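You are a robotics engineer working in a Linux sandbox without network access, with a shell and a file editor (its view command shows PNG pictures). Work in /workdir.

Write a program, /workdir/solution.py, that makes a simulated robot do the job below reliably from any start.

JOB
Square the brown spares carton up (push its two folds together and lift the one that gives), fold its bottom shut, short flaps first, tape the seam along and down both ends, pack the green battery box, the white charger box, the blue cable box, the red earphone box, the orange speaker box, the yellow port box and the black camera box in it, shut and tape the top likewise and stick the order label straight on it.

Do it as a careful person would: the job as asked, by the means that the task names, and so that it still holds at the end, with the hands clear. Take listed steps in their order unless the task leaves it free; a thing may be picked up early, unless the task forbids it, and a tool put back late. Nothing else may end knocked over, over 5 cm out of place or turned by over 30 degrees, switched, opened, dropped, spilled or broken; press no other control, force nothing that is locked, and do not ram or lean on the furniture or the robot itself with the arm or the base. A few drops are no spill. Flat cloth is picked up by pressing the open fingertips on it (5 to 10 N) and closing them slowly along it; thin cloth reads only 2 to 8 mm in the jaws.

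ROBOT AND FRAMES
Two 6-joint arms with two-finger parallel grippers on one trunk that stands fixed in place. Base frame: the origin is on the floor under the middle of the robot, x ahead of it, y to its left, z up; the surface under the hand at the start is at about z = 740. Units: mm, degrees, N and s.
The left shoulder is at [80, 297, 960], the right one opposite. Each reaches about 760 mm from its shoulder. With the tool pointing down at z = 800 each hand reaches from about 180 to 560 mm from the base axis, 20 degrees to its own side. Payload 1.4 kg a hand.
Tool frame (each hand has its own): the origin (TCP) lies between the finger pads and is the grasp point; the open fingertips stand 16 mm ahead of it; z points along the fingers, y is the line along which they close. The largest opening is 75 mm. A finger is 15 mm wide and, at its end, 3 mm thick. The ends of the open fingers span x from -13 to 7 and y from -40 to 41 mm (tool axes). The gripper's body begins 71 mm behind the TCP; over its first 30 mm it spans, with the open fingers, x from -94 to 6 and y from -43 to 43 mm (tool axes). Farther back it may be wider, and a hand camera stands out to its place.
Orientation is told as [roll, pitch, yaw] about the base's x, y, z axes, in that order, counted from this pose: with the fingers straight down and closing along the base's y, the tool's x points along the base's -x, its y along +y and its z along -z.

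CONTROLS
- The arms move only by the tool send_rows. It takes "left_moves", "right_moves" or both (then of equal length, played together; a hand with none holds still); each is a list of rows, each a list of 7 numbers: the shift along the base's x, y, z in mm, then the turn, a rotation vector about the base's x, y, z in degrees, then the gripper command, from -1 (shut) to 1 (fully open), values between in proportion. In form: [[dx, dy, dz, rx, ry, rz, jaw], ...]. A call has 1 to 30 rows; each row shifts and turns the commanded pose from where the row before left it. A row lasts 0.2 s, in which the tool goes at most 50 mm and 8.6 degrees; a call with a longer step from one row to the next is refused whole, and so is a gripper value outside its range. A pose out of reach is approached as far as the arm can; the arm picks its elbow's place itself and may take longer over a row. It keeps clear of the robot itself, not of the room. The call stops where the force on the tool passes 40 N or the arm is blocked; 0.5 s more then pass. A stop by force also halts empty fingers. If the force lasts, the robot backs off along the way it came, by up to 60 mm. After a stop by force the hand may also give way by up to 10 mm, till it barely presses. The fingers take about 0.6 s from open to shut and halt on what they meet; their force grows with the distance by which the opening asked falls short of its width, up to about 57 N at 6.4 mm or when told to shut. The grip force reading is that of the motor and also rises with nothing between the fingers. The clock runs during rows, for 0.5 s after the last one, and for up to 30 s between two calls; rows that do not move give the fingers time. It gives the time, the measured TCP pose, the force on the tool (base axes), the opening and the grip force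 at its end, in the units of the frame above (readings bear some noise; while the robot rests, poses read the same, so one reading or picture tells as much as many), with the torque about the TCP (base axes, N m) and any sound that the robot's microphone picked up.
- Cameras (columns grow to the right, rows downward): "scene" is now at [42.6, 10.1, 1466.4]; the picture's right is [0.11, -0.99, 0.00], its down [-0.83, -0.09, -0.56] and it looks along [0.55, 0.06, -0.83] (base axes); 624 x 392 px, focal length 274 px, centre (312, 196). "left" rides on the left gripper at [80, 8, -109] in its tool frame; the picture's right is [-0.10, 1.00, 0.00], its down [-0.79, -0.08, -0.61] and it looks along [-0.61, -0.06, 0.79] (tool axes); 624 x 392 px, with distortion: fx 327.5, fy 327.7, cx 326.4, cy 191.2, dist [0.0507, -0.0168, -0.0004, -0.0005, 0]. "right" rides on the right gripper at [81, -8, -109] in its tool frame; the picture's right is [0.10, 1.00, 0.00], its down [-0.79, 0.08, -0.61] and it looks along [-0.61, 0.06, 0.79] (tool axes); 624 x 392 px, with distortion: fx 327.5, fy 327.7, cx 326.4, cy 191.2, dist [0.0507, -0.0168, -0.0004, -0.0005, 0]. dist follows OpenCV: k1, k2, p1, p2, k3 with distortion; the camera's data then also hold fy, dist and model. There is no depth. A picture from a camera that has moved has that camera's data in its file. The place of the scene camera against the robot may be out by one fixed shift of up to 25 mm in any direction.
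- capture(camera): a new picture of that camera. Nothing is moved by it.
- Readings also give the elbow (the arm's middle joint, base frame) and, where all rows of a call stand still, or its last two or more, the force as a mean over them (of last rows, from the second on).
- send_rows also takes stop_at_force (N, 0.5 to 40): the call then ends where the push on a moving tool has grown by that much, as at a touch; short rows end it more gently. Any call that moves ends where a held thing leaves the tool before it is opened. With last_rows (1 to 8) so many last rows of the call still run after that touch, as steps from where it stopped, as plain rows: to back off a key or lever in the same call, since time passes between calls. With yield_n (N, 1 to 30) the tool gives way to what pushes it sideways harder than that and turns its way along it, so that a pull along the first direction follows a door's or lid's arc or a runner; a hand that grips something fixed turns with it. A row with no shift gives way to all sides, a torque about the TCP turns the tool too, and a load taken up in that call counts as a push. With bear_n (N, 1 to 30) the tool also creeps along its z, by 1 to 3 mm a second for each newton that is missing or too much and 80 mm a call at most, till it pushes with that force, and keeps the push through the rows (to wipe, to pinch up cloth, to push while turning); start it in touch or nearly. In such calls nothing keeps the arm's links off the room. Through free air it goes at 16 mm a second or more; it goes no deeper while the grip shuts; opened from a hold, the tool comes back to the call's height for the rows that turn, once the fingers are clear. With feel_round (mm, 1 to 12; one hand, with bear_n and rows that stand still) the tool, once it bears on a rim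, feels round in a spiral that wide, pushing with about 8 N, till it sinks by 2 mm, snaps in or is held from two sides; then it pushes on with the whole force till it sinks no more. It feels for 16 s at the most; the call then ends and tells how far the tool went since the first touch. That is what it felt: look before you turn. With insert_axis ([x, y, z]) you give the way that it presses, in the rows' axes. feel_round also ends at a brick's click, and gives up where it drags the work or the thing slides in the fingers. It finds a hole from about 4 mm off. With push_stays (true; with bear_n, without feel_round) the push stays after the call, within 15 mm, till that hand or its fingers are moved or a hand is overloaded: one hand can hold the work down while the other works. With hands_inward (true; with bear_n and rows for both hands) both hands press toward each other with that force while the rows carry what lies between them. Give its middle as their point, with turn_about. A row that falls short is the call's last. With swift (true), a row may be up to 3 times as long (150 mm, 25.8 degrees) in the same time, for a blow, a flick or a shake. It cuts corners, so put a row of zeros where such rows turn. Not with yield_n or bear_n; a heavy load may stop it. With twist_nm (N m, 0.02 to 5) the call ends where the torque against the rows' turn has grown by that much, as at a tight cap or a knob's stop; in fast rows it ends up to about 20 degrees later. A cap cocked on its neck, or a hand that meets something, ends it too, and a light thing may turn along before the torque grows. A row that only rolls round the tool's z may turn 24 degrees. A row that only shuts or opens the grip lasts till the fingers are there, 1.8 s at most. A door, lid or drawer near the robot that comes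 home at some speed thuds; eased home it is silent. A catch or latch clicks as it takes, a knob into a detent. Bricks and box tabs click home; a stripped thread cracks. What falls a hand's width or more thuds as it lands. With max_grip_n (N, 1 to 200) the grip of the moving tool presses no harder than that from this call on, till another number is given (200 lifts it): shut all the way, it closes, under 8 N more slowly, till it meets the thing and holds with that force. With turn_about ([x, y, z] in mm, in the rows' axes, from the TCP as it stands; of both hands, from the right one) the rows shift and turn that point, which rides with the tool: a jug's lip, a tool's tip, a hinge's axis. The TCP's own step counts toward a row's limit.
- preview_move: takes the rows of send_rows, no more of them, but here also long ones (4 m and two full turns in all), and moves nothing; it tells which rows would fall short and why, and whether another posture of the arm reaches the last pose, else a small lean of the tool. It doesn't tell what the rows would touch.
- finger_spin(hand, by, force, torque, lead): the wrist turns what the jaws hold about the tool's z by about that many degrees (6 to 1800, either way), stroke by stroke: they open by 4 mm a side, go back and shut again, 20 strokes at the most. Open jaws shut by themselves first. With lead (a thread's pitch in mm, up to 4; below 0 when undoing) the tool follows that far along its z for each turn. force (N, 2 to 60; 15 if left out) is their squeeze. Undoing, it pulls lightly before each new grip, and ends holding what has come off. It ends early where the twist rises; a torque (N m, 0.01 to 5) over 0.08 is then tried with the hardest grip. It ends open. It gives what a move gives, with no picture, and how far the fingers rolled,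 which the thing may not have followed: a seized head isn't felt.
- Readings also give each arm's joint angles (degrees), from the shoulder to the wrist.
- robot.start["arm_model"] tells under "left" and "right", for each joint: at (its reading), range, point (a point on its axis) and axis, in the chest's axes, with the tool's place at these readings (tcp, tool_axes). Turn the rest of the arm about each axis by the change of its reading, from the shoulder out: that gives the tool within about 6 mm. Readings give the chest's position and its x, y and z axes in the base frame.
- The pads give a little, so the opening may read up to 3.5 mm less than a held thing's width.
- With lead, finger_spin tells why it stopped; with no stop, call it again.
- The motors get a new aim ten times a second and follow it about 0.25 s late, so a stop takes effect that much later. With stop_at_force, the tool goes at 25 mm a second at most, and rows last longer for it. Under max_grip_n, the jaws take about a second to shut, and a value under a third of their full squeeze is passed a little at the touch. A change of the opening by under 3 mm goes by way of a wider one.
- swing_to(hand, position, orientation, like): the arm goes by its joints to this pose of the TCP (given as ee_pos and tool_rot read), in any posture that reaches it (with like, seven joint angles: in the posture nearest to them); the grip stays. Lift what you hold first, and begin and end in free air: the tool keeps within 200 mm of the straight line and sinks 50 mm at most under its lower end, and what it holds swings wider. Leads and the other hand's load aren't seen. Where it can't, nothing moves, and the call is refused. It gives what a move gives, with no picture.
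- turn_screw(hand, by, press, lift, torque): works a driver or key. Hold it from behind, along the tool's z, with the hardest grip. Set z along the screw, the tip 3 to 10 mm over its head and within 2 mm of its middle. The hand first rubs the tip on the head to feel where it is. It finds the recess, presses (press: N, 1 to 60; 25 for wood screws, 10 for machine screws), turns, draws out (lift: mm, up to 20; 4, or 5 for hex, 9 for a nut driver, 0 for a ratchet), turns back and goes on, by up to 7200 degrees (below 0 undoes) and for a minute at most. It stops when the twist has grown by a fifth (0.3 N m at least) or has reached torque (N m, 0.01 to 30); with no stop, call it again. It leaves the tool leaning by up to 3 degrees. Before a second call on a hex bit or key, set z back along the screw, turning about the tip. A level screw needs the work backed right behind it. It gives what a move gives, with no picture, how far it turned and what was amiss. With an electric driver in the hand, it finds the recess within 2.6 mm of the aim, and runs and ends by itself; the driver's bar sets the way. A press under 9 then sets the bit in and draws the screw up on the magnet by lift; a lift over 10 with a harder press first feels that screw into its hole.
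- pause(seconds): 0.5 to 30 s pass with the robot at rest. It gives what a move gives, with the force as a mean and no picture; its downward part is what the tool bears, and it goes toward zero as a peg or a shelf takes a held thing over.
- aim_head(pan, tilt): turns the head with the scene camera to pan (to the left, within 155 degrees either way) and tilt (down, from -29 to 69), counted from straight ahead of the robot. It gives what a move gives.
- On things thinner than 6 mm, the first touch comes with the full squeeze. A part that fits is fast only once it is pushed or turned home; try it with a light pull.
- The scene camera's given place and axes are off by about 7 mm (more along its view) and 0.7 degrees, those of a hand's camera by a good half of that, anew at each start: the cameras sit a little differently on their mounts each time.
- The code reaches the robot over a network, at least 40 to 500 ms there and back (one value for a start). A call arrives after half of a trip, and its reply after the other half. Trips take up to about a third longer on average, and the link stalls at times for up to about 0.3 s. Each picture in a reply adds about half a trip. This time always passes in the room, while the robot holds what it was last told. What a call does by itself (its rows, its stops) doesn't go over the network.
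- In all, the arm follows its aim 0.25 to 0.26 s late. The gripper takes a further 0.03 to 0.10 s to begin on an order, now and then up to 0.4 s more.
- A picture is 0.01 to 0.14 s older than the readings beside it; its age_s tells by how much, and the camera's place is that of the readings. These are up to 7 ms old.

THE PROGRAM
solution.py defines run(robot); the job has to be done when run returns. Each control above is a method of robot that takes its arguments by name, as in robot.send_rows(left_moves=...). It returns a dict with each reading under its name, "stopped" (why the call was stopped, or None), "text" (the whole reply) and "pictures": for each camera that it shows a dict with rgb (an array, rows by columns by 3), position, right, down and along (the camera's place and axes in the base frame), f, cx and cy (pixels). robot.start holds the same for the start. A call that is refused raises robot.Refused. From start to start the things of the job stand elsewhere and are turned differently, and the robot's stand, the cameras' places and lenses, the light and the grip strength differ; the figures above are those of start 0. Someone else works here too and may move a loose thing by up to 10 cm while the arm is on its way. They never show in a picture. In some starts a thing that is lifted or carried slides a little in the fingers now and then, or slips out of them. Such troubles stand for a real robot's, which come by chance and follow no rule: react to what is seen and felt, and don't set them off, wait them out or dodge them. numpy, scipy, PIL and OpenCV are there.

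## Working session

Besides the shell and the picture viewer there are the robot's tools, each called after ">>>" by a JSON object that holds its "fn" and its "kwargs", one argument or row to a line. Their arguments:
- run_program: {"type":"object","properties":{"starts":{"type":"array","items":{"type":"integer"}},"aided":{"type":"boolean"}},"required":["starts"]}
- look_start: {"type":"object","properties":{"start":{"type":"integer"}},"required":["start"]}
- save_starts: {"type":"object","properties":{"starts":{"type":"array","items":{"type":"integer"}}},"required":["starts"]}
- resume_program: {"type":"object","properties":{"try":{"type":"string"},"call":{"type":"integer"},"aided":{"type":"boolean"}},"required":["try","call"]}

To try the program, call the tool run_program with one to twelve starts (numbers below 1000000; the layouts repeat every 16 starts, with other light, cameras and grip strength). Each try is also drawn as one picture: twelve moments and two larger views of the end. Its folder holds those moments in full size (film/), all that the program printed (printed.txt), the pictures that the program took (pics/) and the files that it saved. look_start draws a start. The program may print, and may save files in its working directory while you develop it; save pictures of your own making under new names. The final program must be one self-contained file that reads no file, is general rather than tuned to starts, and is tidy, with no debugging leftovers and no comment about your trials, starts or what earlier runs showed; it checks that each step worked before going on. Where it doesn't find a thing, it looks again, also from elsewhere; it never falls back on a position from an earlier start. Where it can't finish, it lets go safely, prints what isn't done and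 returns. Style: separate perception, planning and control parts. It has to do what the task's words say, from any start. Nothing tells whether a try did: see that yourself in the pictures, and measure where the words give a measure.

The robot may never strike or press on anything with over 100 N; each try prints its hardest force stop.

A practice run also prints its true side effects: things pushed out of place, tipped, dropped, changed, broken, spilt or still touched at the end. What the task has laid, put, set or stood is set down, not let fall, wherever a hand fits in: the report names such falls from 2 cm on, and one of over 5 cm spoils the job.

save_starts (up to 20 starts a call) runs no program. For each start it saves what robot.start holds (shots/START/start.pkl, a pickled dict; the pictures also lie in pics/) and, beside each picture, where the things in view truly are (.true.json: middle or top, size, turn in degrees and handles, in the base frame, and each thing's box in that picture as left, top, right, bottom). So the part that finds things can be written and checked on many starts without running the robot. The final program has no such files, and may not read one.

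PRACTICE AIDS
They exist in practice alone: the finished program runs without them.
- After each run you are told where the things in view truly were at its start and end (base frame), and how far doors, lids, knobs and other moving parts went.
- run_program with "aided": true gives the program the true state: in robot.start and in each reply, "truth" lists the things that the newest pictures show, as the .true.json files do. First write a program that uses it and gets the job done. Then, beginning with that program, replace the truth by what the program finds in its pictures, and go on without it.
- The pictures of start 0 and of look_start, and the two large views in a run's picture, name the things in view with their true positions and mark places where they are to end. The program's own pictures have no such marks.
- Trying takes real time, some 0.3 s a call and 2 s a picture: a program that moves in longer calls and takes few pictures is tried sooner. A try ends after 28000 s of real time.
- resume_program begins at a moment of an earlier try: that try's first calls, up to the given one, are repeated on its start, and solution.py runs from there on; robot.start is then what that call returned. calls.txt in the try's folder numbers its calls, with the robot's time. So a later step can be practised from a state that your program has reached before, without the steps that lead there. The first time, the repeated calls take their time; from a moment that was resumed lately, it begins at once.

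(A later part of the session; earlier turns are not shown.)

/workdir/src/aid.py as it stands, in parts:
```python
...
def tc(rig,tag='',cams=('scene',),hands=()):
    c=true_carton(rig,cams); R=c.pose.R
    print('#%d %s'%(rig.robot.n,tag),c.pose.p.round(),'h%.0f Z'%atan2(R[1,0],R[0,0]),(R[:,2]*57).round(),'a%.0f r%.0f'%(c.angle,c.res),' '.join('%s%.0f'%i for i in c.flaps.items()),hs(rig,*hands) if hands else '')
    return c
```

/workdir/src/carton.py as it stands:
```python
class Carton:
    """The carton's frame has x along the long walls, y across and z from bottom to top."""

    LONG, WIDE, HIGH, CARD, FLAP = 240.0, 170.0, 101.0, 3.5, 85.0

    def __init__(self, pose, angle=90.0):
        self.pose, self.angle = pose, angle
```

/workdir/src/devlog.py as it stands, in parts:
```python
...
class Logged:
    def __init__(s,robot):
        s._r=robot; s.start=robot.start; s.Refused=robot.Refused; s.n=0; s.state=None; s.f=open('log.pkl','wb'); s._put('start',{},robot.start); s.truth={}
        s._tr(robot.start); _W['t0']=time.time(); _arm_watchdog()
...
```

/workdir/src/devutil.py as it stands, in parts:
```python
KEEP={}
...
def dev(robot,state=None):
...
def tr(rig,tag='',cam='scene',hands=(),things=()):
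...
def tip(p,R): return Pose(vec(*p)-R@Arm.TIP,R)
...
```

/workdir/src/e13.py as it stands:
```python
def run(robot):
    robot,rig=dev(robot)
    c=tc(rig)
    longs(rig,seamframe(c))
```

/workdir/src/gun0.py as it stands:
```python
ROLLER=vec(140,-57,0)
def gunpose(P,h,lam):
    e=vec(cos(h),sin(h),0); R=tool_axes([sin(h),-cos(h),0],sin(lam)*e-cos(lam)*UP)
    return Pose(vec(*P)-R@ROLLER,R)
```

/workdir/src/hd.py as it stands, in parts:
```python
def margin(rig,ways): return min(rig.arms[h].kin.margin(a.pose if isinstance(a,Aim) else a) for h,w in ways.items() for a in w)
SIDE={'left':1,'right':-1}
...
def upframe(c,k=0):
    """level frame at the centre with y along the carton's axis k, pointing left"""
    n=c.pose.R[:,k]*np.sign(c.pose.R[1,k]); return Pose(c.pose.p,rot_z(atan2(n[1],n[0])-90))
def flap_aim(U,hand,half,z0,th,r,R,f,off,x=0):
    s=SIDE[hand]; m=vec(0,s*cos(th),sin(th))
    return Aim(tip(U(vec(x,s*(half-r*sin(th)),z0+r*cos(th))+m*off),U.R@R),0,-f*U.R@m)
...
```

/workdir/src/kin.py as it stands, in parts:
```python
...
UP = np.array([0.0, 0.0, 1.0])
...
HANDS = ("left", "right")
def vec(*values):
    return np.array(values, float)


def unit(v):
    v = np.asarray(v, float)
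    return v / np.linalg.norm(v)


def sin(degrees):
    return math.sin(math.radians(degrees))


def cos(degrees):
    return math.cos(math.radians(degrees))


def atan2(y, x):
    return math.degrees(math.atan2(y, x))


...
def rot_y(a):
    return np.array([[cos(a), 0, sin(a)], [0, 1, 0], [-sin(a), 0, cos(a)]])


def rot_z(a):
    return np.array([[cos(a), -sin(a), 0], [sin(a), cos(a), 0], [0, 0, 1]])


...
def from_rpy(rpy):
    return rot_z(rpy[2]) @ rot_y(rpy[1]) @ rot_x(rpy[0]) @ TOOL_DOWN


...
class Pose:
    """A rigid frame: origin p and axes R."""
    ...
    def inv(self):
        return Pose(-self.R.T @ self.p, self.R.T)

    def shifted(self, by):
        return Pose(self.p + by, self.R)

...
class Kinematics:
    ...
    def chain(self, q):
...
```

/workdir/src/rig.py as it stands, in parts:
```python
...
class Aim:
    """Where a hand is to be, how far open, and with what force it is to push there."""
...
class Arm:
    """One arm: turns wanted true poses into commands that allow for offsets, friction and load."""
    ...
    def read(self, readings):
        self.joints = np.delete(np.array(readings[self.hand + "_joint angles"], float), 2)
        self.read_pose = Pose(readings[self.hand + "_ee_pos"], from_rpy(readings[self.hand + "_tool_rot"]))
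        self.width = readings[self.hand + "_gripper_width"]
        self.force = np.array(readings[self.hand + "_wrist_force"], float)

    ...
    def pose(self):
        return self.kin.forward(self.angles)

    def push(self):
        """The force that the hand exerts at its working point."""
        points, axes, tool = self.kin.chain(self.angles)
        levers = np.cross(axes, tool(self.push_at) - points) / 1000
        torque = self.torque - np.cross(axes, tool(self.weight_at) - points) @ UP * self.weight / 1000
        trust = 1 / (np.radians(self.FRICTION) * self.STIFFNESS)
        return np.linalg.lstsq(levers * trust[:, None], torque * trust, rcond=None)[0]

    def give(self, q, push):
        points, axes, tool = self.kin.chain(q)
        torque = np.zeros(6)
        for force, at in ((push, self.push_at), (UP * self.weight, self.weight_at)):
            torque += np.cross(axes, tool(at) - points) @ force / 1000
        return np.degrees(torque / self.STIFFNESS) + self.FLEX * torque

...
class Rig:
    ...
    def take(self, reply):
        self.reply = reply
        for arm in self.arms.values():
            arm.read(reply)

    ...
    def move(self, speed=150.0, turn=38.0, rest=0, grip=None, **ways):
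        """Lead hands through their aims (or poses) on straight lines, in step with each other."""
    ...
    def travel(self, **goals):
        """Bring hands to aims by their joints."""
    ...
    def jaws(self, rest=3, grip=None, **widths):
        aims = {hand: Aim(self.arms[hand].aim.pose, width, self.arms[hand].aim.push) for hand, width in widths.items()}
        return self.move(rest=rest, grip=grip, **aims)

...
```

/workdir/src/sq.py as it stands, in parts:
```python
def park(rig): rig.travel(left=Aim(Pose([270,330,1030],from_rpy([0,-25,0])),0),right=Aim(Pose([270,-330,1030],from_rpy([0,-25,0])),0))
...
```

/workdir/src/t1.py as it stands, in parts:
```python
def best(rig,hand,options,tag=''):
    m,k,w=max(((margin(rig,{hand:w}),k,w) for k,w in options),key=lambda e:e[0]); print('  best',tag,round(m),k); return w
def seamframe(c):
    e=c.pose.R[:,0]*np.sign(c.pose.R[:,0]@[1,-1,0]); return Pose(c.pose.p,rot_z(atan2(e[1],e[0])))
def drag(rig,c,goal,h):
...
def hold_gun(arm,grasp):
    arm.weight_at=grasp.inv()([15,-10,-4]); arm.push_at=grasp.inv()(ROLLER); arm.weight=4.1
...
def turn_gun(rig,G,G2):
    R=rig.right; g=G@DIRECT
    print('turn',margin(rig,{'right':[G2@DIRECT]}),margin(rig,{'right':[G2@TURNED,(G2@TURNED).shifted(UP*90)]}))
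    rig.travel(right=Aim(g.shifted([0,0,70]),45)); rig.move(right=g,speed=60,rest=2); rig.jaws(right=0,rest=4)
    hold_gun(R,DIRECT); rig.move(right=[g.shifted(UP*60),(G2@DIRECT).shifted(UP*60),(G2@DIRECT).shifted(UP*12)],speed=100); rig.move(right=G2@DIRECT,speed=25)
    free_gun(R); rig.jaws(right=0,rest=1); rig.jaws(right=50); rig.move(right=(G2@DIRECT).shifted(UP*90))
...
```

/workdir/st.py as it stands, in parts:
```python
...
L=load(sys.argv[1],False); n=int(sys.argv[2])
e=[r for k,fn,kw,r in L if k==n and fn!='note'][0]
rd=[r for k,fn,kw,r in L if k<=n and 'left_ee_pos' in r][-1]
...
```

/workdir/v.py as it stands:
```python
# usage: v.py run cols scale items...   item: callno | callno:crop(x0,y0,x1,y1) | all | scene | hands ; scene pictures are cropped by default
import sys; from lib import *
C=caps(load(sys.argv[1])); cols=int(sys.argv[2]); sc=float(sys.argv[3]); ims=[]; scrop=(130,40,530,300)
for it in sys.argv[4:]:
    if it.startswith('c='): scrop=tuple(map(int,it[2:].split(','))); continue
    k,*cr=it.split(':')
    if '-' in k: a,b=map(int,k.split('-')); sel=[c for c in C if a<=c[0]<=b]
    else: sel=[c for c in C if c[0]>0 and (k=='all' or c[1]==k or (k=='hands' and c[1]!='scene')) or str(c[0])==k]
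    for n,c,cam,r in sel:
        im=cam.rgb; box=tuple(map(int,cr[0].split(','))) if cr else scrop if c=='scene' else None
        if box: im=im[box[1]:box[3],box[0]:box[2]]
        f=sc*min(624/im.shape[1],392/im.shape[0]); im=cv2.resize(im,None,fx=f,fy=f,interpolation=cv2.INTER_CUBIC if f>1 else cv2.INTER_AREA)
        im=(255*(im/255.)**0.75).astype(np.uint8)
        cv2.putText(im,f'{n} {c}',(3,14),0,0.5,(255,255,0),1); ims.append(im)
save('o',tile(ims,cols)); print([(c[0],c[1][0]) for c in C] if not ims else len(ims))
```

```bash
cd /workdir && sed -i "s/open('src\/state.py','w').write('STATE=%r\\\\nREAD=%r\\\\n'%(/open('src\/state.py','w').write('N0=%d\\\\nSTATE=%r\\\\nREAD=%r\\\\n'%(int(sys.argv[3]) if len(sys.argv)>3 else n,/" st.py && sed -i "s/s.n=0; s.state=None/s.n=globals().get('N0',0); s.state=None/" src/devlog.py && sed -i "s/if k==n and fn!='note'\]/if k==n and fn not in('note','start')]/" st.py && python3 st.py 23 23 70 && head -c 30 src/state.py && bash mk.sh state.py carton.py aid.py sq.py hd.py gun0.py t1.py e13.py
```

```text
N0=70
STATE=b'\x80\x04\x95O\x0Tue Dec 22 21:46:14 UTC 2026
```

>>> {"fn": "resume_program", "kwargs": {
  "try": "023_start8",
  "call": 70,
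  "aided": true
}}

```text
start 8: the program crashed; ended at 151 s after 6 calls; force stops 0; side effects: pk carton back bottom is still touched; pk carton front bottom is still touched; picture: runs/024_start8/film.png
truly, at the start (base frame, mm): brown spares carton middle [387.0, 98.0, 742.0], turned -89.0 degrees; green battery box middle [584.0, 106.0, 749.0], turned -150.0 degrees; brown spares carton inside top [342.0, 97.0, 828.0], turned -89.0 degrees; white charger box middle [265.0, 300.0, 757.0], turned -74.0 degrees; blue cable box middle [436.0, 268.0, 752.0], turned -98.0 degrees; red earphone box middle [364.0, 380.0, 754.0], turned -163.0 degrees; orange speaker box middle [585.0, 222.0, 753.0], turned 178.0 degrees; yellow port box middle [310.0, -267.0, 750.0], turned -60.0 degrees; black camera box middle [575.0, 364.0, 751.0], turned 25.0 degrees; order label middle [651.0, -319.0, 815.0], turned -134.0 degrees; brown spares carton back bottom flap middle [295.0, -73.0, 752.0], turned to 0.0 degrees (shut 90.0, open 0.0); brown spares carton front bottom flap middle [293.0, 96.0, 742.0], turned to 0.0 degrees (shut 90.0, open 0.0); brown spares carton back wall middle [389.0, -72.0, 752.0], turned to 178.0 degrees (shut 90.0, open 0.0); brown spares carton left bottom flap middle [296.0, 132.0, 749.0], turned to 0.0 degrees (shut 90.0, open 0.0); brown spares carton left wall middle [386.0, 133.0, 749.0], turned to 2.0 degrees (shut 90.0, open 0.0); brown spares carton back top flap middle [482.0, -71.0, 752.0], turned to 0.0 degrees (shut 90.0, open 0.0)
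truly, at the end (base frame, mm): brown spares carton middle [393.0, -79.0, 876.0], turned -5.0 degrees; green battery box middle [584.0, 106.0, 749.0], turned -150.0 degrees; brown spares carton inside top [400.0, 7.0, 921.0], turned -5.0 degrees; white charger box middle [265.0, 300.0, 757.0], turned -74.0 degrees; blue cable box middle [436.0, 268.0, 752.0], turned -98.0 degrees; red earphone box middle [364.0, 380.0, 754.0], turned -163.0 degrees; orange speaker box middle [585.0, 222.0, 753.0], turned 178.0 degrees; yellow port box middle [310.0, -267.0, 750.0], turned -60.0 degrees; black camera box middle [575.0, 364.0, 751.0], turned 25.0 degrees; order label middle [651.0, -319.0, 815.0], turned -134.0 degrees; brown spares carton front bottom flap middle [393.0, -72.0, 970.0], turned to 10.2 degrees (shut 90.0, open 0.0); brown spares carton back bottom flap middle [408.0, 85.0, 969.0], turned to 11.6 degrees (shut 90.0, open 0.0); brown spares carton right bottom flap middle [480.0, 0.0, 932.0], turned to 78.3 degrees (shut 90.0, open 0.0); brown spares carton back wall middle [408.0, 94.0, 876.0], turned to 90.1 degrees (shut 90.0, open 0.0); brown spares carton left bottom flap middle [321.0, 14.0, 932.0], turned to 77.7 degrees (shut 90.0, open 0.0); brown spares carton left wall middle [279.0, 18.0, 876.0], turned to 89.9 degrees (shut 90.0, open 0.0)
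truly, parts that move: brown spares carton back bottom flap turns from 90 (shut) to 0 (open) degrees: 0 at the start, 0 to 11.6 on the way, 11.6 at the end; brown spares carton front bottom flap turns from 90 (shut) to 0 (open) degrees: 0 at the start, -0.5 to 10.2 on the way, 10.2 at the end; brown spares carton back wall turns from 90 (shut) to 0 (open) degrees: 178 at the start, 90.1 to 178 on the way, 90.1 at the end; brown spares carton left bottom flap turns from 90 (shut) to 0 (open) degrees: 0 at the start, 0 to 78 on the way, 77.7 at the end; brown spares carton left wall turns from 90 (shut) to 0 (open) degrees: 2 at the start, 2 to 89.9 on the way, 89.9 at the end; brown spares carton back top flap turns from 90 (shut) to 0 (open) degrees: 0 at the start, 0 to 0 on the way, 0 at the end; brown spares carton right wall turns from 90 (shut) to 0 (open) degrees: 88.9 at the start, 87.7 to 89.9 on the way, 89.9 at the end; brown spares carton right bottom flap turns from 90 (shut) to 0 (open) degrees: 78 at the start, 77.7 to 78.3 on the way, 78.3 at the end
#71  [396.  14. 876.] h155 Z [  0.  -0. -57.] a88 r0 bb0 fb-0 lb78 
  best longL 45 -40
  best longR 56 (-30, 30)
#74 20 [402.   8. 876.] h161 Z [  0.  -0. -57.] a89 r0 bb6 fb5 lb78 rb78 L err[-2.7  5.1 -1.4] [1.3 0.5 0.7] F[ 0.3 -2.4 -0.7] w49.9 R err[  4.6 -11.6  -2. ] [-2.3 -1.  -2.1] F[-0.6  2.7 -0.3] w0.1
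#76 40 [401.   7. 876.] h175 Z [ -0.  -0. -57.] a90 r0 bb12 fb10 lb78 rb78 L err[-3.1 10.5 -1.8] [1.9 1.  1.4] F[ 1.1 -5.7 -4.1] w49.4 R err[  8.  -25.9  -3.6] [-4.7 -1.5 -4. ] F[-0.5  5.5 -1.9] w0.1
Traceback (most recent call last):
  File "solution.py", line 592, in run
    longs(rig,seamframe(c))
    ~~~~~^^^^^^^^^^^^^^^^^^
  File "solution.py", line 583, in longs
    assert c.flaps['bb']>20
           ^^^^^^^^^^^^^^^^
AssertionError
```

```bash
cd /workdir && cat > src/t2.py <<'EOF'
def wait(rig,s):
    for k in range(math.ceil(s/30)): rig.take(rig.robot.pause(seconds=s/math.ceil(s/30)))
def reshorts(rig,U,top,hold):
    A=lambda th,f,off:{h:flap_aim(U,h,120,47,th,63,rot_y(-12)@rot_z(-90*SIDE[h])@from_rpy([0,-22,0]),f,off) for h in HANDS}
    W=lambda L:{h:[A(*l)[h] for l in L] for h in HANDS}
    rig.travel(**A(55,0,30))
    rig.move(**W([(75,0,8),(90,1,6),(110,2,8),(130,3,10),(top,3,11)]),speed=60,rest=1); tc(rig,'stop',hands=HANDS); wait(rig,hold); tc(rig,'held',hands=HANDS)
    rig.move(**W([(120,1,9),(90,0,8),(55,0,30)]),speed=100); tc(rig,'free'); wait(rig,5)
    return tc(rig,'free 5')
def longs(rig,S,s=-50):
    W=38
    def A(hand,th,f,off,R,r=63):
        k=SIDE[hand]; m=vec(0,k*cos(th),sin(th))
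        return Aim(tip(S(vec(s,k*(85-r*sin(th)),50.5+r*cos(th))+m*off),S.R@R),0,-f*S.R@m)
    steps=[(0,0,50),(0,0,15),(20,2,8),(40,3,7),(65,4,6),(90,6,5)]
    wl=[A('left',*t,from_rpy([-25,-40,0])) for t in steps]
    wr=best(rig,'right',[((p,r),[A('right',*t,from_rpy([r,p,0]),np.interp(t[0],[40,90],[58,48])) for t in steps]) for p in range(-20,1,10) for r in (45,)],'longR')
    rig.travel(left=wl[0],right=wr[0]); rig.move(left=wl[1:3],right=wr[1:3],speed=60); tc(rig,'20',hands=HANDS); rig.move(left=wl[3],right=wr[3],speed=60); c=tc(rig,'40',hands=HANDS)
    assert c.flaps['bb']>20
    rig.move(left=wl[4:],right=wr[4:],speed=60); c=tc(rig,'l90',hands=HANDS); assert c.flaps['bb']>70
    def B(w,roll,f):
        R=S.R@from_rpy([roll,-40,0]); return Aim(Pose(S([s,21,54.5])-R@vec(-3,w/2,16),R),w,-UP*f)
    rig.move(left=[B(W/2,-25,6),B(W,-25,6),B(W,-25,6),B(W,0,6),B(W,0,9)],speed=40,rest=2); tc(rig,'straddle',hands=HANDS)
    rig.move(left=B(W,0,12),right=[wr[-1].pose,wr[-1].pose.shifted(S.R@[0,-60,40])],speed=80); rig.travel(right=Pose([330,-330,1000],from_rpy([0,-25,0])))
    return tc(rig,'held',cams=('scene','left'),hands=['left'])
EOF
cat > src/e13.py <<'EOF'
def run(robot):
    robot,rig=dev(robot)
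    c=tc(rig)
    for hold in (8,20,60): c=reshorts(rig,upframe(c),145,hold)
    park(rig)
    drag(rig,c,(400,10),-25); park(rig); c=tc(rig)
    turn_gun(rig,Pose([399,-308,769],rot_z(5)),Pose([440,-330,769],rot_z(80))); park(rig); tr(rig,things=['gun'])
    longs(rig,seamframe(c))
EOF
python3 st.py 22 47 && bash mk.sh state.py carton.py aid.py sq.py hd.py gun0.py t1.py t2.py e13.py
```

```text
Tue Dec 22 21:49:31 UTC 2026
```

>>> {"fn": "resume_program", "kwargs": {
  "try": "022_start8",
  "call": 47,
  "aided": true
}}

```text
start 8: the program crashed; ended at 290 s after 59 calls; force stops 0; side effects: pk carton back is still touched; pk carton front bottom is still touched; pk carton back bottom is still touched; picture: runs/025_start8/film.png
truly, at the start (base frame, mm): brown spares carton middle [387.0, 98.0, 742.0], turned -89.0 degrees; green battery box middle [584.0, 106.0, 749.0], turned -150.0 degrees; brown spares carton inside top [342.0, 97.0, 828.0], turned -89.0 degrees; white charger box middle [265.0, 300.0, 757.0], turned -74.0 degrees; blue cable box middle [436.0, 268.0, 752.0], turned -98.0 degrees; red earphone box middle [364.0, 380.0, 754.0], turned -163.0 degrees; orange speaker box middle [585.0, 222.0, 753.0], turned 178.0 degrees; yellow port box middle [310.0, -267.0, 750.0], turned -60.0 degrees; black camera box middle [575.0, 364.0, 751.0], turned 25.0 degrees; order label middle [651.0, -319.0, 815.0], turned -134.0 degrees; brown spares carton back bottom flap middle [295.0, -73.0, 752.0], turned to 0.0 degrees (shut 90.0, open 0.0); brown spares carton front bottom flap middle [293.0, 96.0, 742.0], turned to 0.0 degrees (shut 90.0, open 0.0); brown spares carton back wall middle [389.0, -72.0, 752.0], turned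 to 178.0 degrees (shut 90.0, open 0.0); brown spares carton left bottom flap middle [296.0, 132.0, 749.0], turned to 0.0 degrees (shut 90.0, open 0.0); brown spares carton left wall middle [386.0, 133.0, 749.0], turned to 2.0 degrees (shut 90.0, open 0.0); brown spares carton back top flap middle [482.0, -71.0, 752.0], turned to 0.0 degrees (shut 90.0, open 0.0)
truly, at the end (base frame, mm): brown spares carton middle [344.0, -90.0, 876.0], turned -25.0 degrees; green battery box middle [584.0, 106.0, 749.0], turned -150.0 degrees; brown spares carton inside top [380.0, -11.0, 921.0], turned -25.0 degrees; white charger box middle [265.0, 300.0, 757.0], turned -74.0 degrees; blue cable box middle [436.0, 268.0, 752.0], turned -98.0 degrees; red earphone box middle [364.0, 380.0, 754.0], turned -163.0 degrees; orange speaker box middle [585.0, 222.0, 753.0], turned 178.0 degrees; yellow port box middle [310.0, -267.0, 750.0], turned -60.0 degrees; black camera box middle [575.0, 364.0, 751.0], turned 25.0 degrees; order label middle [651.0, -319.0, 815.0], turned -134.0 degrees; brown spares carton left bottom flap middle [311.0, 19.0, 921.0], turned to 91.9 degrees (shut 90.0, open 0.0); brown spares carton front bottom flap middle [362.0, -51.0, 926.0], turned to 90.3 degrees (shut 90.0, open 0.0); brown spares carton back wall middle [422.0, 65.0, 876.0], turned to 92.2 degrees (shut 90.0, open 0.0); brown spares carton back bottom flap middle [418.0, 57.0, 969.0], turned to 12.0 degrees (shut 90.0, open 0.0); brown spares carton left wall middle [273.0, 39.0, 876.0], turned to 87.8 degrees (shut 90.0, open 0.0); brown spares carton right bottom flap middle [455.0, -44.0, 921.0], turned to 92.7 degrees (shut 90.0, open 0.0)
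truly, parts that move: brown spares carton back bottom flap turns from 90 (shut) to 0 (open) degrees: 0 at the start, 0 to 23.8 on the way, 12 at the end; brown spares carton front bottom flap turns from 90 (shut) to 0 (open) degrees: 0 at the start, -0.4 to 90.3 on the way, 90.3 at the end; brown spares carton back wall turns from 90 (shut) to 0 (open) degrees: 178 at the start, 91.4 to 178 on the way, 92.2 at the end; brown spares carton left bottom flap turns from 90 (shut) to 0 (open) degrees: 0 at the start, 0 to 150.8 on the way, 91.9 at the end; brown spares carton left wall turns from 90 (shut) to 0 (open) degrees: 2 at the start, 2 to 88.9 on the way, 87.8 at the end; brown spares carton back top flap turns from 90 (shut) to 0 (open) degrees: 0 at the start, -3.6 to 0 on the way, -3.6 at the end; brown spares carton right wall turns from 90 (shut) to 0 (open) degrees: 88.9 at the start, 87.7 to 88.9 on the way, 87.7 at the end; brown spares carton right bottom flap turns from 90 (shut) to 0 (open) degrees: 78 at the start, 78 to 152.2 on the way, 92.7 at the end
 3.6 -2.6] [ 1.4  1.  -0.3] F[ 0.5  1.9 -1.6] w0.0 R err[-4.5 -5.  -1.3] [-1.1  1.   0.1] F[ 0.7 -1.6 -2.4] w0.1
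#72 held [428.  20. 876.] h90 Z [  0.   0. -57.] a89 r1 lb151 rb152 lt0 rt0 L err[-4.7  5.5 -7.4] [ 1.   1.2 -0.1] F[-0.6  2.3  0.6] w0.0 R err[-3.2 -6.6 -4.4] [-0.7  0.7  0.1] F[-0.4 -2.  -0.6] w0.1
#74 free [428.  20. 876.] h91 Z [  0.  -0. -57.] a89 r0 bb0 fb1 lb92 rb93 
#76 free 5 [428.  20. 876.] h91 Z [  0.  -0. -57.] a89 r0 bb0 fb1 lb92 rb93 
  best drag 28 (-1, -40)
#82 gripped [427.  20. 876.] h90 Z [  0.   0. -57.] a89 r1 bb0 fb-0 lb92 rb93 L err[-1.1 -2.4 -0.6] [ 0.  -0.2 -0.8] F[0.1 1.  1.4] w2.5
#84 dragged [396.  16. 877.] h155 Z [  0.   0. -57.] a88 r1 bb0 fb-0 lb92 rb93 L err[-2.7  5.7 -0.3] [ 0.9  0.3 -0.4] F[ 0.4 -0.6 -0.3] w2.5
#89  [397.  17. 876.] h155 Z [  0.  -0. -57.] a88 r0 bb0 fb-0 lb92 
turn 16.860105459881268 28.271321380962775
#99 280s  ([357.0, -60.0, 876.0], -25.0, 90) bbf=0 Fbf=0 lbf=92 bw=92 lw=87 | L err[-2.1 -0.1  0.4] [-0.1 -0.5 -0.4] F[ 0.1 -0.  -0.4] w0.0 R err[-4.4 -2.   2.7] [-0.6 -0.4  0.9] F[ 1.2  0.5 -2.6] w0.0
     {'name': 'red tape gun', 'centre': [442.0, -323.0, 769.0], 'size': [307.0, 125.0, 58.0], 'yaw': 80.0, 'tilt': 0, 'foot_top_z': [740.0, 798.0], 'handles': [[443.0, -418.0, 769.0]]}
  best longR 45 (0, 45)
#102 20 [397.  16. 876.] h155 Z [  0.  -0. -57.] a88 r0 bb9 fb12 lb92 rb93 L err[ 3.2 10.  -1.3] [ 1.9 -0.8  1.4] F[-0.5 -4.9 -2.2] w0.0 R err[-5.3 -6.5 -3.8] [-1.1  1.2  0. ] F[ 2.2  5.4 -2.8] w0.0
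#104 40 [397.  15. 876.] h155 Z [  0.  -0. -57.] a88 r0 bb24 fb36 lb92 rb93 L err[ 8.1 14.8  3.6] [ 2.6 -2.5  2.6] F[-0.5 -7.1 -5.1] w0.0 R err[-5.7 -6.3 -3.3] [-1.2  1.7 -0.2] F[ 2.4  5.5 -3.7] w0.0
#106 l90 [383. -12. 876.] h155 Z [  0.   0. -57.] a88 r0 bb12 fb90 lb92 rb93 L err[ 16.   30.1 -16.2] [ 7.2 -1.5  6. ] F[-3.2 -4.8 -3.5] w0.0 R err[-4.5 -4.9 -0.3] [-0.6  1.1 -0.6] F[ 0.9  2.4 -7.4] w0.0
Traceback (most recent call last):
  File "solution.py", line 621, in run
    longs(rig,seamframe(c))
    ~~~~~^^^^^^^^^^^^^^^^^^
  File "solution.py", line 608, in longs
    rig.move(left=wl[4:],right=wr[4:],speed=60); c=tc(rig,'l90',hands=HANDS); assert c.flaps['bb']>70
                                                                                     ^^^^^^^^^^^^^^^^
AssertionError
```

```bash
cd /workdir && head -14 runs/025_start8/printed.txt | cut -c1-200; python3 v.py 25 3 0.8 102 104 106
```

```text
#48  [428.  20. 876.] h90 Z [ -0.   0. -57.] a89 r1 fb1 lb78 rb78 
#51 stop [428.  20. 876.] h90 Z [  0.   0. -57.] a89 r1 lb143 rb145 lt0 rt0 L err[-2.4  1.2  0.7] [ 0.7  0.3 -0.5] F[ 0.6  2.1 -2.6] w0.0 R err[-2.6 -1.5  0.1] [-0.5  0.6  0. ] F[ 0.6 -2.  -2.4] w0.1
#53 held [428.  20. 876.] h90 Z [  0.   0. -57.] a89 r1 lb144 rb146 lt0 rt0 L err[-2.2  2.3 -0.8] [ 0.6  0.4 -0.4] F[ 0.3  2.1 -2. ] w0.0 R err[-2.6 -2.5 -0.9] [-0.6  0.6  0. ] F[ 0.4 -2.  -2. ] w0.1
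#55 free [428.  20. 876.] h90 Z [  0.  -0. -57.] a89 r1 bb0 fb1 lb87 rb89 
#57 free 5 [428.  20. 876.] h90 Z [  0.  -0. -57.] a89 r1 bb0 fb1 lb87 rb89 
#60 stop [428.  20. 876.] h90 Z [  0.   0. -57.] a89 r1 lb146 rb151 lt0 rt0 L err[-2.8  3.  -2.6] [ 1.1  0.7 -0.3] F[ 0.2  2.1 -1.3] w0.0 R err[-4.9 -4.7 -5.1] [-0.9  1.1 -0.1] F[-0.1 -2.3 -0.5] w0.1
#62 held [428.  20. 876.] h90 Z [  0.   0. -57.] a89 r1 lb148 rb152 lt0 rt0 L err[-3.   3.5 -4.9] [ 1.   0.8 -0.2] F[-0.3  2.3 -0.2] w0.0 R err[-4.  -6.  -5.6] [-0.8  0.9 -0.2] F[-0.5 -2.2 -0.1] w0.1
#64 free [428.  20. 876.] h90 Z [  0.  -0. -57.] a89 r0 bb0 fb1 lb90 rb93 
#66 free 5 [428.  20. 876.] h90 Z [  0.  -0. -57.] a89 r0 bb0 fb1 lb90 rb93 
#69 stop [428.  20. 876.] h90 Z [  0.   0. -57.] a89 r1 lb146 rb149 lt0 rt0 L err[-4.1  3.6 -2.6] [ 1.4  1.  -0.3] F[ 0.5  1.9 -1.6] w0.0 R err[-4.5 -5.  -1.3] [-1.1  1.   0.1] F[ 0.7 -1.6 -2.4] w0.1
#72 held [428.  20. 876.] h90 Z [  0.   0. -57.] a89 r1 lb151 rb152 lt0 rt0 L err[-4.7  5.5 -7.4] [ 1.   1.2 -0.1] F[-0.6  2.3  0.6] w0.0 R err[-3.2 -6.6 -4.4] [-0.7  0.7  0.1] F[-0.4 -2.  -0.6] w0.1
#74 free [428.  20. 876.] h91 Z [  0.  -0. -57.] a89 r0 bb0 fb1 lb92 rb93 
#76 free 5 [428.  20. 876.] h91 Z [  0.  -0. -57.] a89 r0 bb0 fb1 lb92 rb93 
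  best drag 28 (-1, -40)
3
```

View /workdir/pics/o.png

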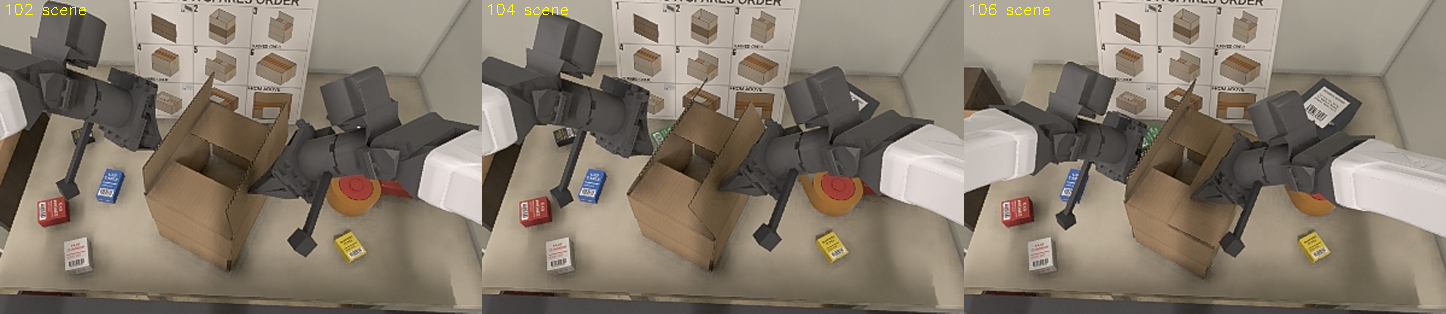

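```bash
cd /workdir && python3 - <<'EOF'
s=open('src/rig.py').read()
s=s.replace('''    def give(self, q, push):''','''    def lacking(self, direction):
        """The further force along a direction that would bring the working point to its aim."""
        points, axes, tool = self.kin.chain(self.angles)
        levers = np.cross(axes, tool(self.push_at) - points) @ direction
        return (self.aim.pose(self.push_at) - tool(self.push_at)) @ direction / np.sum(levers ** 2 / self.STIFFNESS / 1000)

    def give(self, q, push):''')
open('src/rig.py','w').write(s)
s=open('src/t2.py').read()
a=s.index("    steps=[(0,0,50)"); b=s.index("    def B(")
s=s[:a]+'''    RR={'left':from_rpy([-25,-40,0]),'right':from_rpy([45,-10,0])}; f={h:4 for h in HANDS}
    AA=lambda th,off,k=1:{h:A(h,th,f[h]*k,off,RR[h],66 if h=='left' else np.interp(th,[40,90],[62,50])) for h in HANDS}
    rig.travel(**AA(0,50,0)); rig.move(**AA(0,8,0),speed=60)
    for th in (8,20,35,50,65,80,90):
        a=AA(th,4); rig.move(**a,speed=50)
        for h in HANDS: f[h]=float(np.clip(f[h]+0.8*rig.arms[h].lacking(unit(a[h].push)),2,10))
        c=tc(rig,'th%d %.1f %.1f'%(th,*f.values()),hands=HANDS)
    assert c.flaps['bb']>70; wr=[a['right']]
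'''+s[b:]
open('src/t2.py','w').write(s)
EOF
cat >> src/t2.py <<'EOF'
def taper(rig,S,h):
    def A(s,z,lam,fs=0,fz=0,n=0): return Aim(gunpose(S([s,n,54+z+4]),h,lam)@KEEP['grasp'],0,S.R@[fs,0,fz])
    def st(tag):
        R=rig.right; M=R.pose@KEEP['grasp'].inv(); c=tc(rig,tag); Q=seamframe(c)
        print('     roller',Q.inv()(M(ROLLER))-[0,0,54],'lam%.0f'%atan2(M.R[:,0]@S.R[:,0],-M.R[2,0]),'F',S.R.T@R.push(),'L',Q.inv()(rig.left.pose(Arm.TIP)),S.R.T@rig.left.push())
    return A,st
EOF
cat > src/e13.py <<'EOF'
def run(robot):
    robot,rig=dev(robot)
    c=tc(rig)
    c=longs(rig,seamframe(c)); S=KEEP['S']=seamframe(c); h=atan2(S.R[1,0],S.R[0,0])
    G=Pose([442,-323,769],rot_z(80)); g=G@TURNED
    rig.travel(right=Aim(g.shifted([0,0,100]),50)); rig.move(right=g,speed=60,rest=2); rig.jaws(right=0,rest=4); KEEP['grasp']=G.inv()@rig.right.pose; print(KEEP['grasp'].p)
    hold_gun(rig.right,KEEP['grasp']); rig.move(right=g.shifted(UP*200),speed=100)
    A,st=taper(rig,S,h)
    rig.travel(right=A(165,50,25,n=-100)); rig.move(right=A(165,50,25)); st('hover')
    rig.move(right=[A(160,-55,20),A(142,-55,20)],speed=60,rest=1); st('near')
    L=rig.left.aim; LA=lambda f:Aim(L.pose,L.jaw,L.push+S.R[:,0]*f)
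    rig.move(right=[A(136,-55,20,-2),A(136,-55,20,-4),A(136,-55,20,-5)],left=[LA(1),LA(2),LA(3)],rest=2); st('press')
    rig.move(right=A(136,-12,22,-5),speed=40); st('up')
    rig.move(right=[A(136,-4,24,-2),A(135,4,25,-1),A(128,11,27,0,-1),A(115,12,28,0,-3),A(80,12,28,0,-6)],left=[LA(1),LA(0)],speed=30); st('top')
    robot.capture(camera='left')
EOF
python3 st.py 25 99 && bash mk.sh state.py carton.py aid.py sq.py hd.py gun0.py t1.py t2.py e13.py
```

```text
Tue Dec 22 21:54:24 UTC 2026
```

>>> {"fn": "resume_program", "kwargs": {
  "try": "025_start8",
  "call": 99,
  "aided": true
}}

```text
start 8: the program ran to its end; ended at 338 s after 39 calls; force stops 0; side effects: pk carton back bottom is still touched; pk carton front bottom is still touched; pk gun is still touched; picture: runs/026_start8/film.png
truly, at the start (base frame, mm): brown spares carton middle [387.0, 98.0, 742.0], turned -89.0 degrees; green battery box middle [584.0, 106.0, 749.0], turned -150.0 degrees; brown spares carton inside top [342.0, 97.0, 828.0], turned -89.0 degrees; white charger box middle [265.0, 300.0, 757.0], turned -74.0 degrees; blue cable box middle [436.0, 268.0, 752.0], turned -98.0 degrees; red earphone box middle [364.0, 380.0, 754.0], turned -163.0 degrees; orange speaker box middle [585.0, 222.0, 753.0], turned 178.0 degrees; yellow port box middle [310.0, -267.0, 750.0], turned -60.0 degrees; black camera box middle [575.0, 364.0, 751.0], turned 25.0 degrees; order label middle [651.0, -319.0, 815.0], turned -134.0 degrees; brown spares carton back bottom flap middle [295.0, -73.0, 752.0], turned to 0.0 degrees (shut 90.0, open 0.0); brown spares carton front bottom flap middle [293.0, 96.0, 742.0], turned to 0.0 degrees (shut 90.0, open 0.0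); brown spares carton back wall middle [389.0, -72.0, 752.0], turned to 178.0 degrees (shut 90.0, open 0.0); brown spares carton left bottom flap middle [296.0, 132.0, 749.0], turned to 0.0 degrees (shut 90.0, open 0.0); brown spares carton left wall middle [386.0, 133.0, 749.0], turned to 2.0 degrees (shut 90.0, open 0.0); brown spares carton back top flap middle [482.0, -71.0, 752.0], turned to 0.0 degrees (shut 90.0, open 0.0)
truly, at the end (base frame, mm): brown spares carton middle [356.0, -64.0, 876.0], turned -25.0 degrees; brown spares carton inside top [392.0, 15.0, 921.0], turned -25.0 degrees; white charger box middle [265.0, 300.0, 757.0], turned -74.0 degrees; red earphone box middle [364.0, 380.0, 754.0], turned -163.0 degrees; orange speaker box middle [585.0, 222.0, 753.0], turned 178.0 degrees; yellow port box middle [310.0, -267.0, 750.0], turned -60.0 degrees; brown spares carton left bottom flap middle [323.0, 46.0, 922.0], turned to 92.0 degrees (shut 90.0, open 0.0); red tape gun middle [453.0, -18.0, 1089.0], turned -30.0 degrees; brown spares carton front bottom flap middle [374.0, -24.0, 927.0], turned to 90.3 degrees (shut 90.0, open 0.0); brown spares carton back bottom flap middle [416.0, 52.0, 927.0], turned to 90.4 degrees (shut 90.0, open 0.0); brown spares carton left wall middle [284.0, 65.0, 876.0], turned to 87.9 degrees (shut 90.0, open 0.0); brown spares carton back wall middle [434.0, 91.0, 876.0], turned to 92.1 degrees (shut 90.0, open 0.0); brown spares carton right bottom flap middle [467.0, -18.0, 921.0], turned to 92.8 degrees (shut 90.0, open 0.0); brown spares carton left top flap middle [285.0, 65.0, 786.0], turned to 0.4 degrees (shut 90.0, open 0.0); brown spares carton front top flap middle [357.0, -63.0, 783.0], turned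 to 1.7 degrees (shut 90.0, open 0.0); brown spares carton right wall middle [506.0, -37.0, 876.0], turned to 87.9 degrees (shut 90.0, open 0.0)
truly, parts that move: brown spares carton back bottom flap turns from 90 (shut) to 0 (open) degrees: 0 at the start, 0 to 90.4 on the way, 90.4 at the end; brown spares carton front bottom flap turns from 90 (shut) to 0 (open) degrees: 0 at the start, -0.4 to 90.3 on the way, 90.3 at the end; brown spares carton back wall turns from 90 (shut) to 0 (open) degrees: 178 at the start, 92.1 to 178 on the way, 92.1 at the end; brown spares carton left bottom flap turns from 90 (shut) to 0 (open) degrees: 0 at the start, 0 to 150.8 on the way, 92 at the end; brown spares carton left wall turns from 90 (shut) to 0 (open) degrees: 2 at the start, 2 to 88.9 on the way, 87.9 at the end; brown spares carton back top flap turns from 90 (shut) to 0 (open) degrees: 0 at the start, 0 to 0 on the way, 0 at the end; brown spares carton right wall turns from 90 (shut) to 0 (open) degrees: 88.9 at the start, 87.7 to 88.9 on the way, 87.9 at the end; brown spares carton right bottom flap turns from 90 (shut) to 0 (open) degrees: 78 at the start, 78 to 152.2 on the way, 92.8 at the end
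r[4.  7.9 1.6] [ 1.3 -1.1  0.9] F[-0.9 -6.7 -3.7] w0.0 R err[-3.1 -3.7 -4.3] [-0.9  1.   0. ] F[ 2.6  5.4 -2.2] w0.1
#108 th35 6.8 5.9 [396.  16. 876.] h155 Z [  0.  -0. -57.] a88 r0 bb34 fb40 lb92 rb93 L err[3.5 5.3 0.8] [ 1.3 -1.5  1. ] F[-2.6 -5.2 -3.1] w0.0 R err[-1.8 -2.5 -5.2] [-0.6  0.7 -0.5] F[ 1.8  4.1 -2.7] w0.1
#110 th50 7.8 6.1 [396.  16. 876.] h155 Z [  0.  -0. -57.] a88 r1 bb50 fb54 lb92 rb93 L err[4.1 4.5 1. ] [ 0.9 -1.6  0.8] F[-2.5 -4.8 -5.3] w0.0 R err[-1.8 -2.8 -2.4] [-0.6  0.6 -0.5] F[ 1.7  3.9 -4.5] w0.1
#112 th65 7.1 5.6 [396.  16. 876.] h155 Z [  0.   0. -57.] a88 r1 bb74 fb71 lb92 rb93 L err[ 4.   1.8 -5.5] [ 1.  -0.6  0.8] F[-3.4 -1.2 -4.1] w0.0 R err[-0.8 -0.6 -2.1] [ 0.   0.4 -0.8] F[ 0.4  1.  -4.3] w0.1
#114 th80 6.4 5.6 [395.  15. 876.] h155 Z [  0.   0. -57.] a88 r0 bb90 fb86 lb92 rb93 L err[ 4.2  3.8 -5. ] [ 1.3 -0.1  1.4] F[-1.9 -0.6 -4.9] w0.0 R err[ 0.3  0.1 -0.6] [ 0.4  0.  -0.8] F[-0.4 -0.3 -4.7] w0.1
#116 th90 7.2 6.1 [395.  13. 876.] h155 Z [  0.  -0. -57.] a88 r0 bb90 fb90 lb92 rb93 L err[3.6 4.3 4.8] [ 0.6 -0.3  1.8] F[ 1.1 -2.9 -9. ] w0.0 R err[2.5 2.  4.3] [ 1.  -0.8 -0.9] F[-0.8 -1.3 -5. ] w0.1
#118 straddle [395.  14. 876.] h155 Z [ -0.   0. -57.] a88 r1 bb90 fb90 lb92 rb93 lt0 L err[ 2.9 -4.   5.7] [-0.6 -1.  -0.2] F[  0.9  -0.4 -10.8] w37.5 R err[2.9 2.7 3.7] [ 1.2 -0.9 -0.8] F[-1.2 -1.9 -4.7] w0.1
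#122 held [395.  14. 876.] h155 Z [ -0.   0. -57.] a88 r1 bb90 fb90 lb92 rb93 ft2 lt0 L err[ 2.8 -4.4  5.2] [-0.3 -0.6  0.1] F[  1.4  -0.7 -14.1] w37.5
[-47.8 -19.3  -2.5]
#129 hover [395.  14. 876.] h155 Z [ -0.   0. -57.] a88 r1 bb90 fb90 lb92 rb93 ft2 lt0 
     roller [157.2  -1.2  49.8] lam24 F [ 0.1 -0.4  0.6] L [-45.1   4.1  59.4] [  1.6  -0.1 -14.1]
#131 near [395.  14. 876.] h155 Z [ -0.   0. -57.] a88 r1 bb90 fb90 lb92 rb93 lt0 
     roller [137.7  -1.5 -57.3] lam19 F [ 0.  -0.4  0.8] L [-45.1   4.1  59.5] [  1.6  -0.1 -14.1]
#133 press [395.  14. 876.] h155 Z [ -0.   0. -57.] a88 r1 bb90 fb90 lb92 rb93 lt0 
     roller [143.7  -0.2 -52.5] lam20 F [-5.6 -0.2  0.3] L [-45.8   5.2  58.9] [  4.6  -0.2 -14. ]
   #134 !! heard: rip
#135 up [395.  14. 876.] h155 Z [ -0.   0. -57.] a88 r1 bb90 fb90 lb92 rb93 ft2 lt0 
     roller [138.5  -4.5 -17.1] lam22 F [-5.7 -0.6  1.3] L [-45.8   5.2  58.9] [  4.6  -0.2 -14. ]
   #136 !! heard: rip
#137 top [395.  14. 876.] h155 Z [ -0.   0. -57.] a88 r1 bb90 fb90 lb92 rb93 ft2 lt0 
     roller [89.  -6.5 12.3] lam29 F [-0.6  0.3 -6. ] L [-45.2   3.7  59.5] [  1.8  -0.  -14.4]
```

```bash
cd /workdir
python3 v.py 26 3 0.8 c=0,0,624,392 122 133 137 138 121
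```

```text
5
```

View /workdir/pics/o.png

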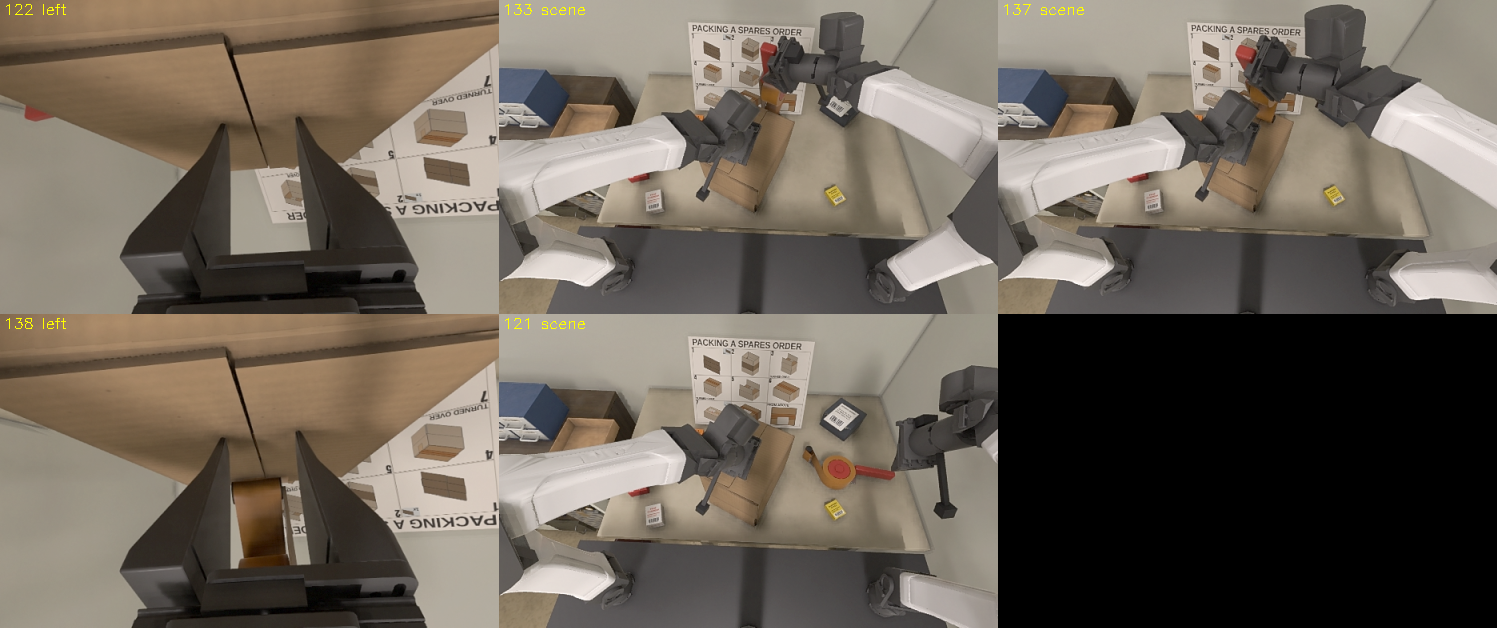

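```bash
cd /workdir && cat > src/e13.py <<'EOF'
def run(robot):
    robot,rig=dev(robot)
    S=KEEP['S']; h=atan2(S.R[1,0],S.R[0,0]); A,st=taper(rig,S,h)
    L=rig.left.aim; RS=S.R@from_rpy([0,-47,-90]); side=tip(S([10,60,56]),RS); print(rig.left.kin.margin(side))
    rig.move(right=A(80,12,28,0,-10),left=[Aim(L.pose,None,-UP*3),L.pose.shifted(UP*25)],speed=60); st('lifted')
    rig.move(left=[L.pose.shifted(S.R@[-10,80,30]),Aim(side.shifted(S.R@[-40,40,30]),70),side.shifted(UP*15)])
    LA=lambda f,fz=10:Aim(side,70,S.R@[f,0,-fz])
    rig.move(left=[LA(0,2),LA(0,6),LA(0,10)],speed=40); st('aside')
    rig.move(right=[A(60,12,30,0,-7),A(-105,12,40,0,-7)],speed=60); st('along')
    rig.move(right=[A(-118,12,42,0,-3),A(-127,11,44,0,-1),A(-135,4,46,1,0),A(-136,-8,48,2),A(-136,-20,50,4)],left=[LA(0,12),LA(0,14),LA(-1,14),LA(-1,14),LA(-2,14)],speed=30); st('corner')
    rig.move(right=A(-136,-55,52,5),left=LA(-3,14),speed=40); st('down')
    for lam in (45,38,31,24):
        rig.move(right=A(-136,-55-(52-lam)*0.2,lam,5),turn=15); st('tilt%d'%lam)
    rig.move(right=[A(-140,-60,24,0),A(-165,-60,24,0)],left=LA(0,14),speed=40); st('off')
    rig.move(right=A(-190,40,30,0),speed=60); st('away')
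EOF
python3 st.py 26 138 && bash mk.sh state.py carton.py aid.py sq.py hd.py gun0.py t1.py t2.py e13.py
```

```text
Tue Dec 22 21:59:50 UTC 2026
```

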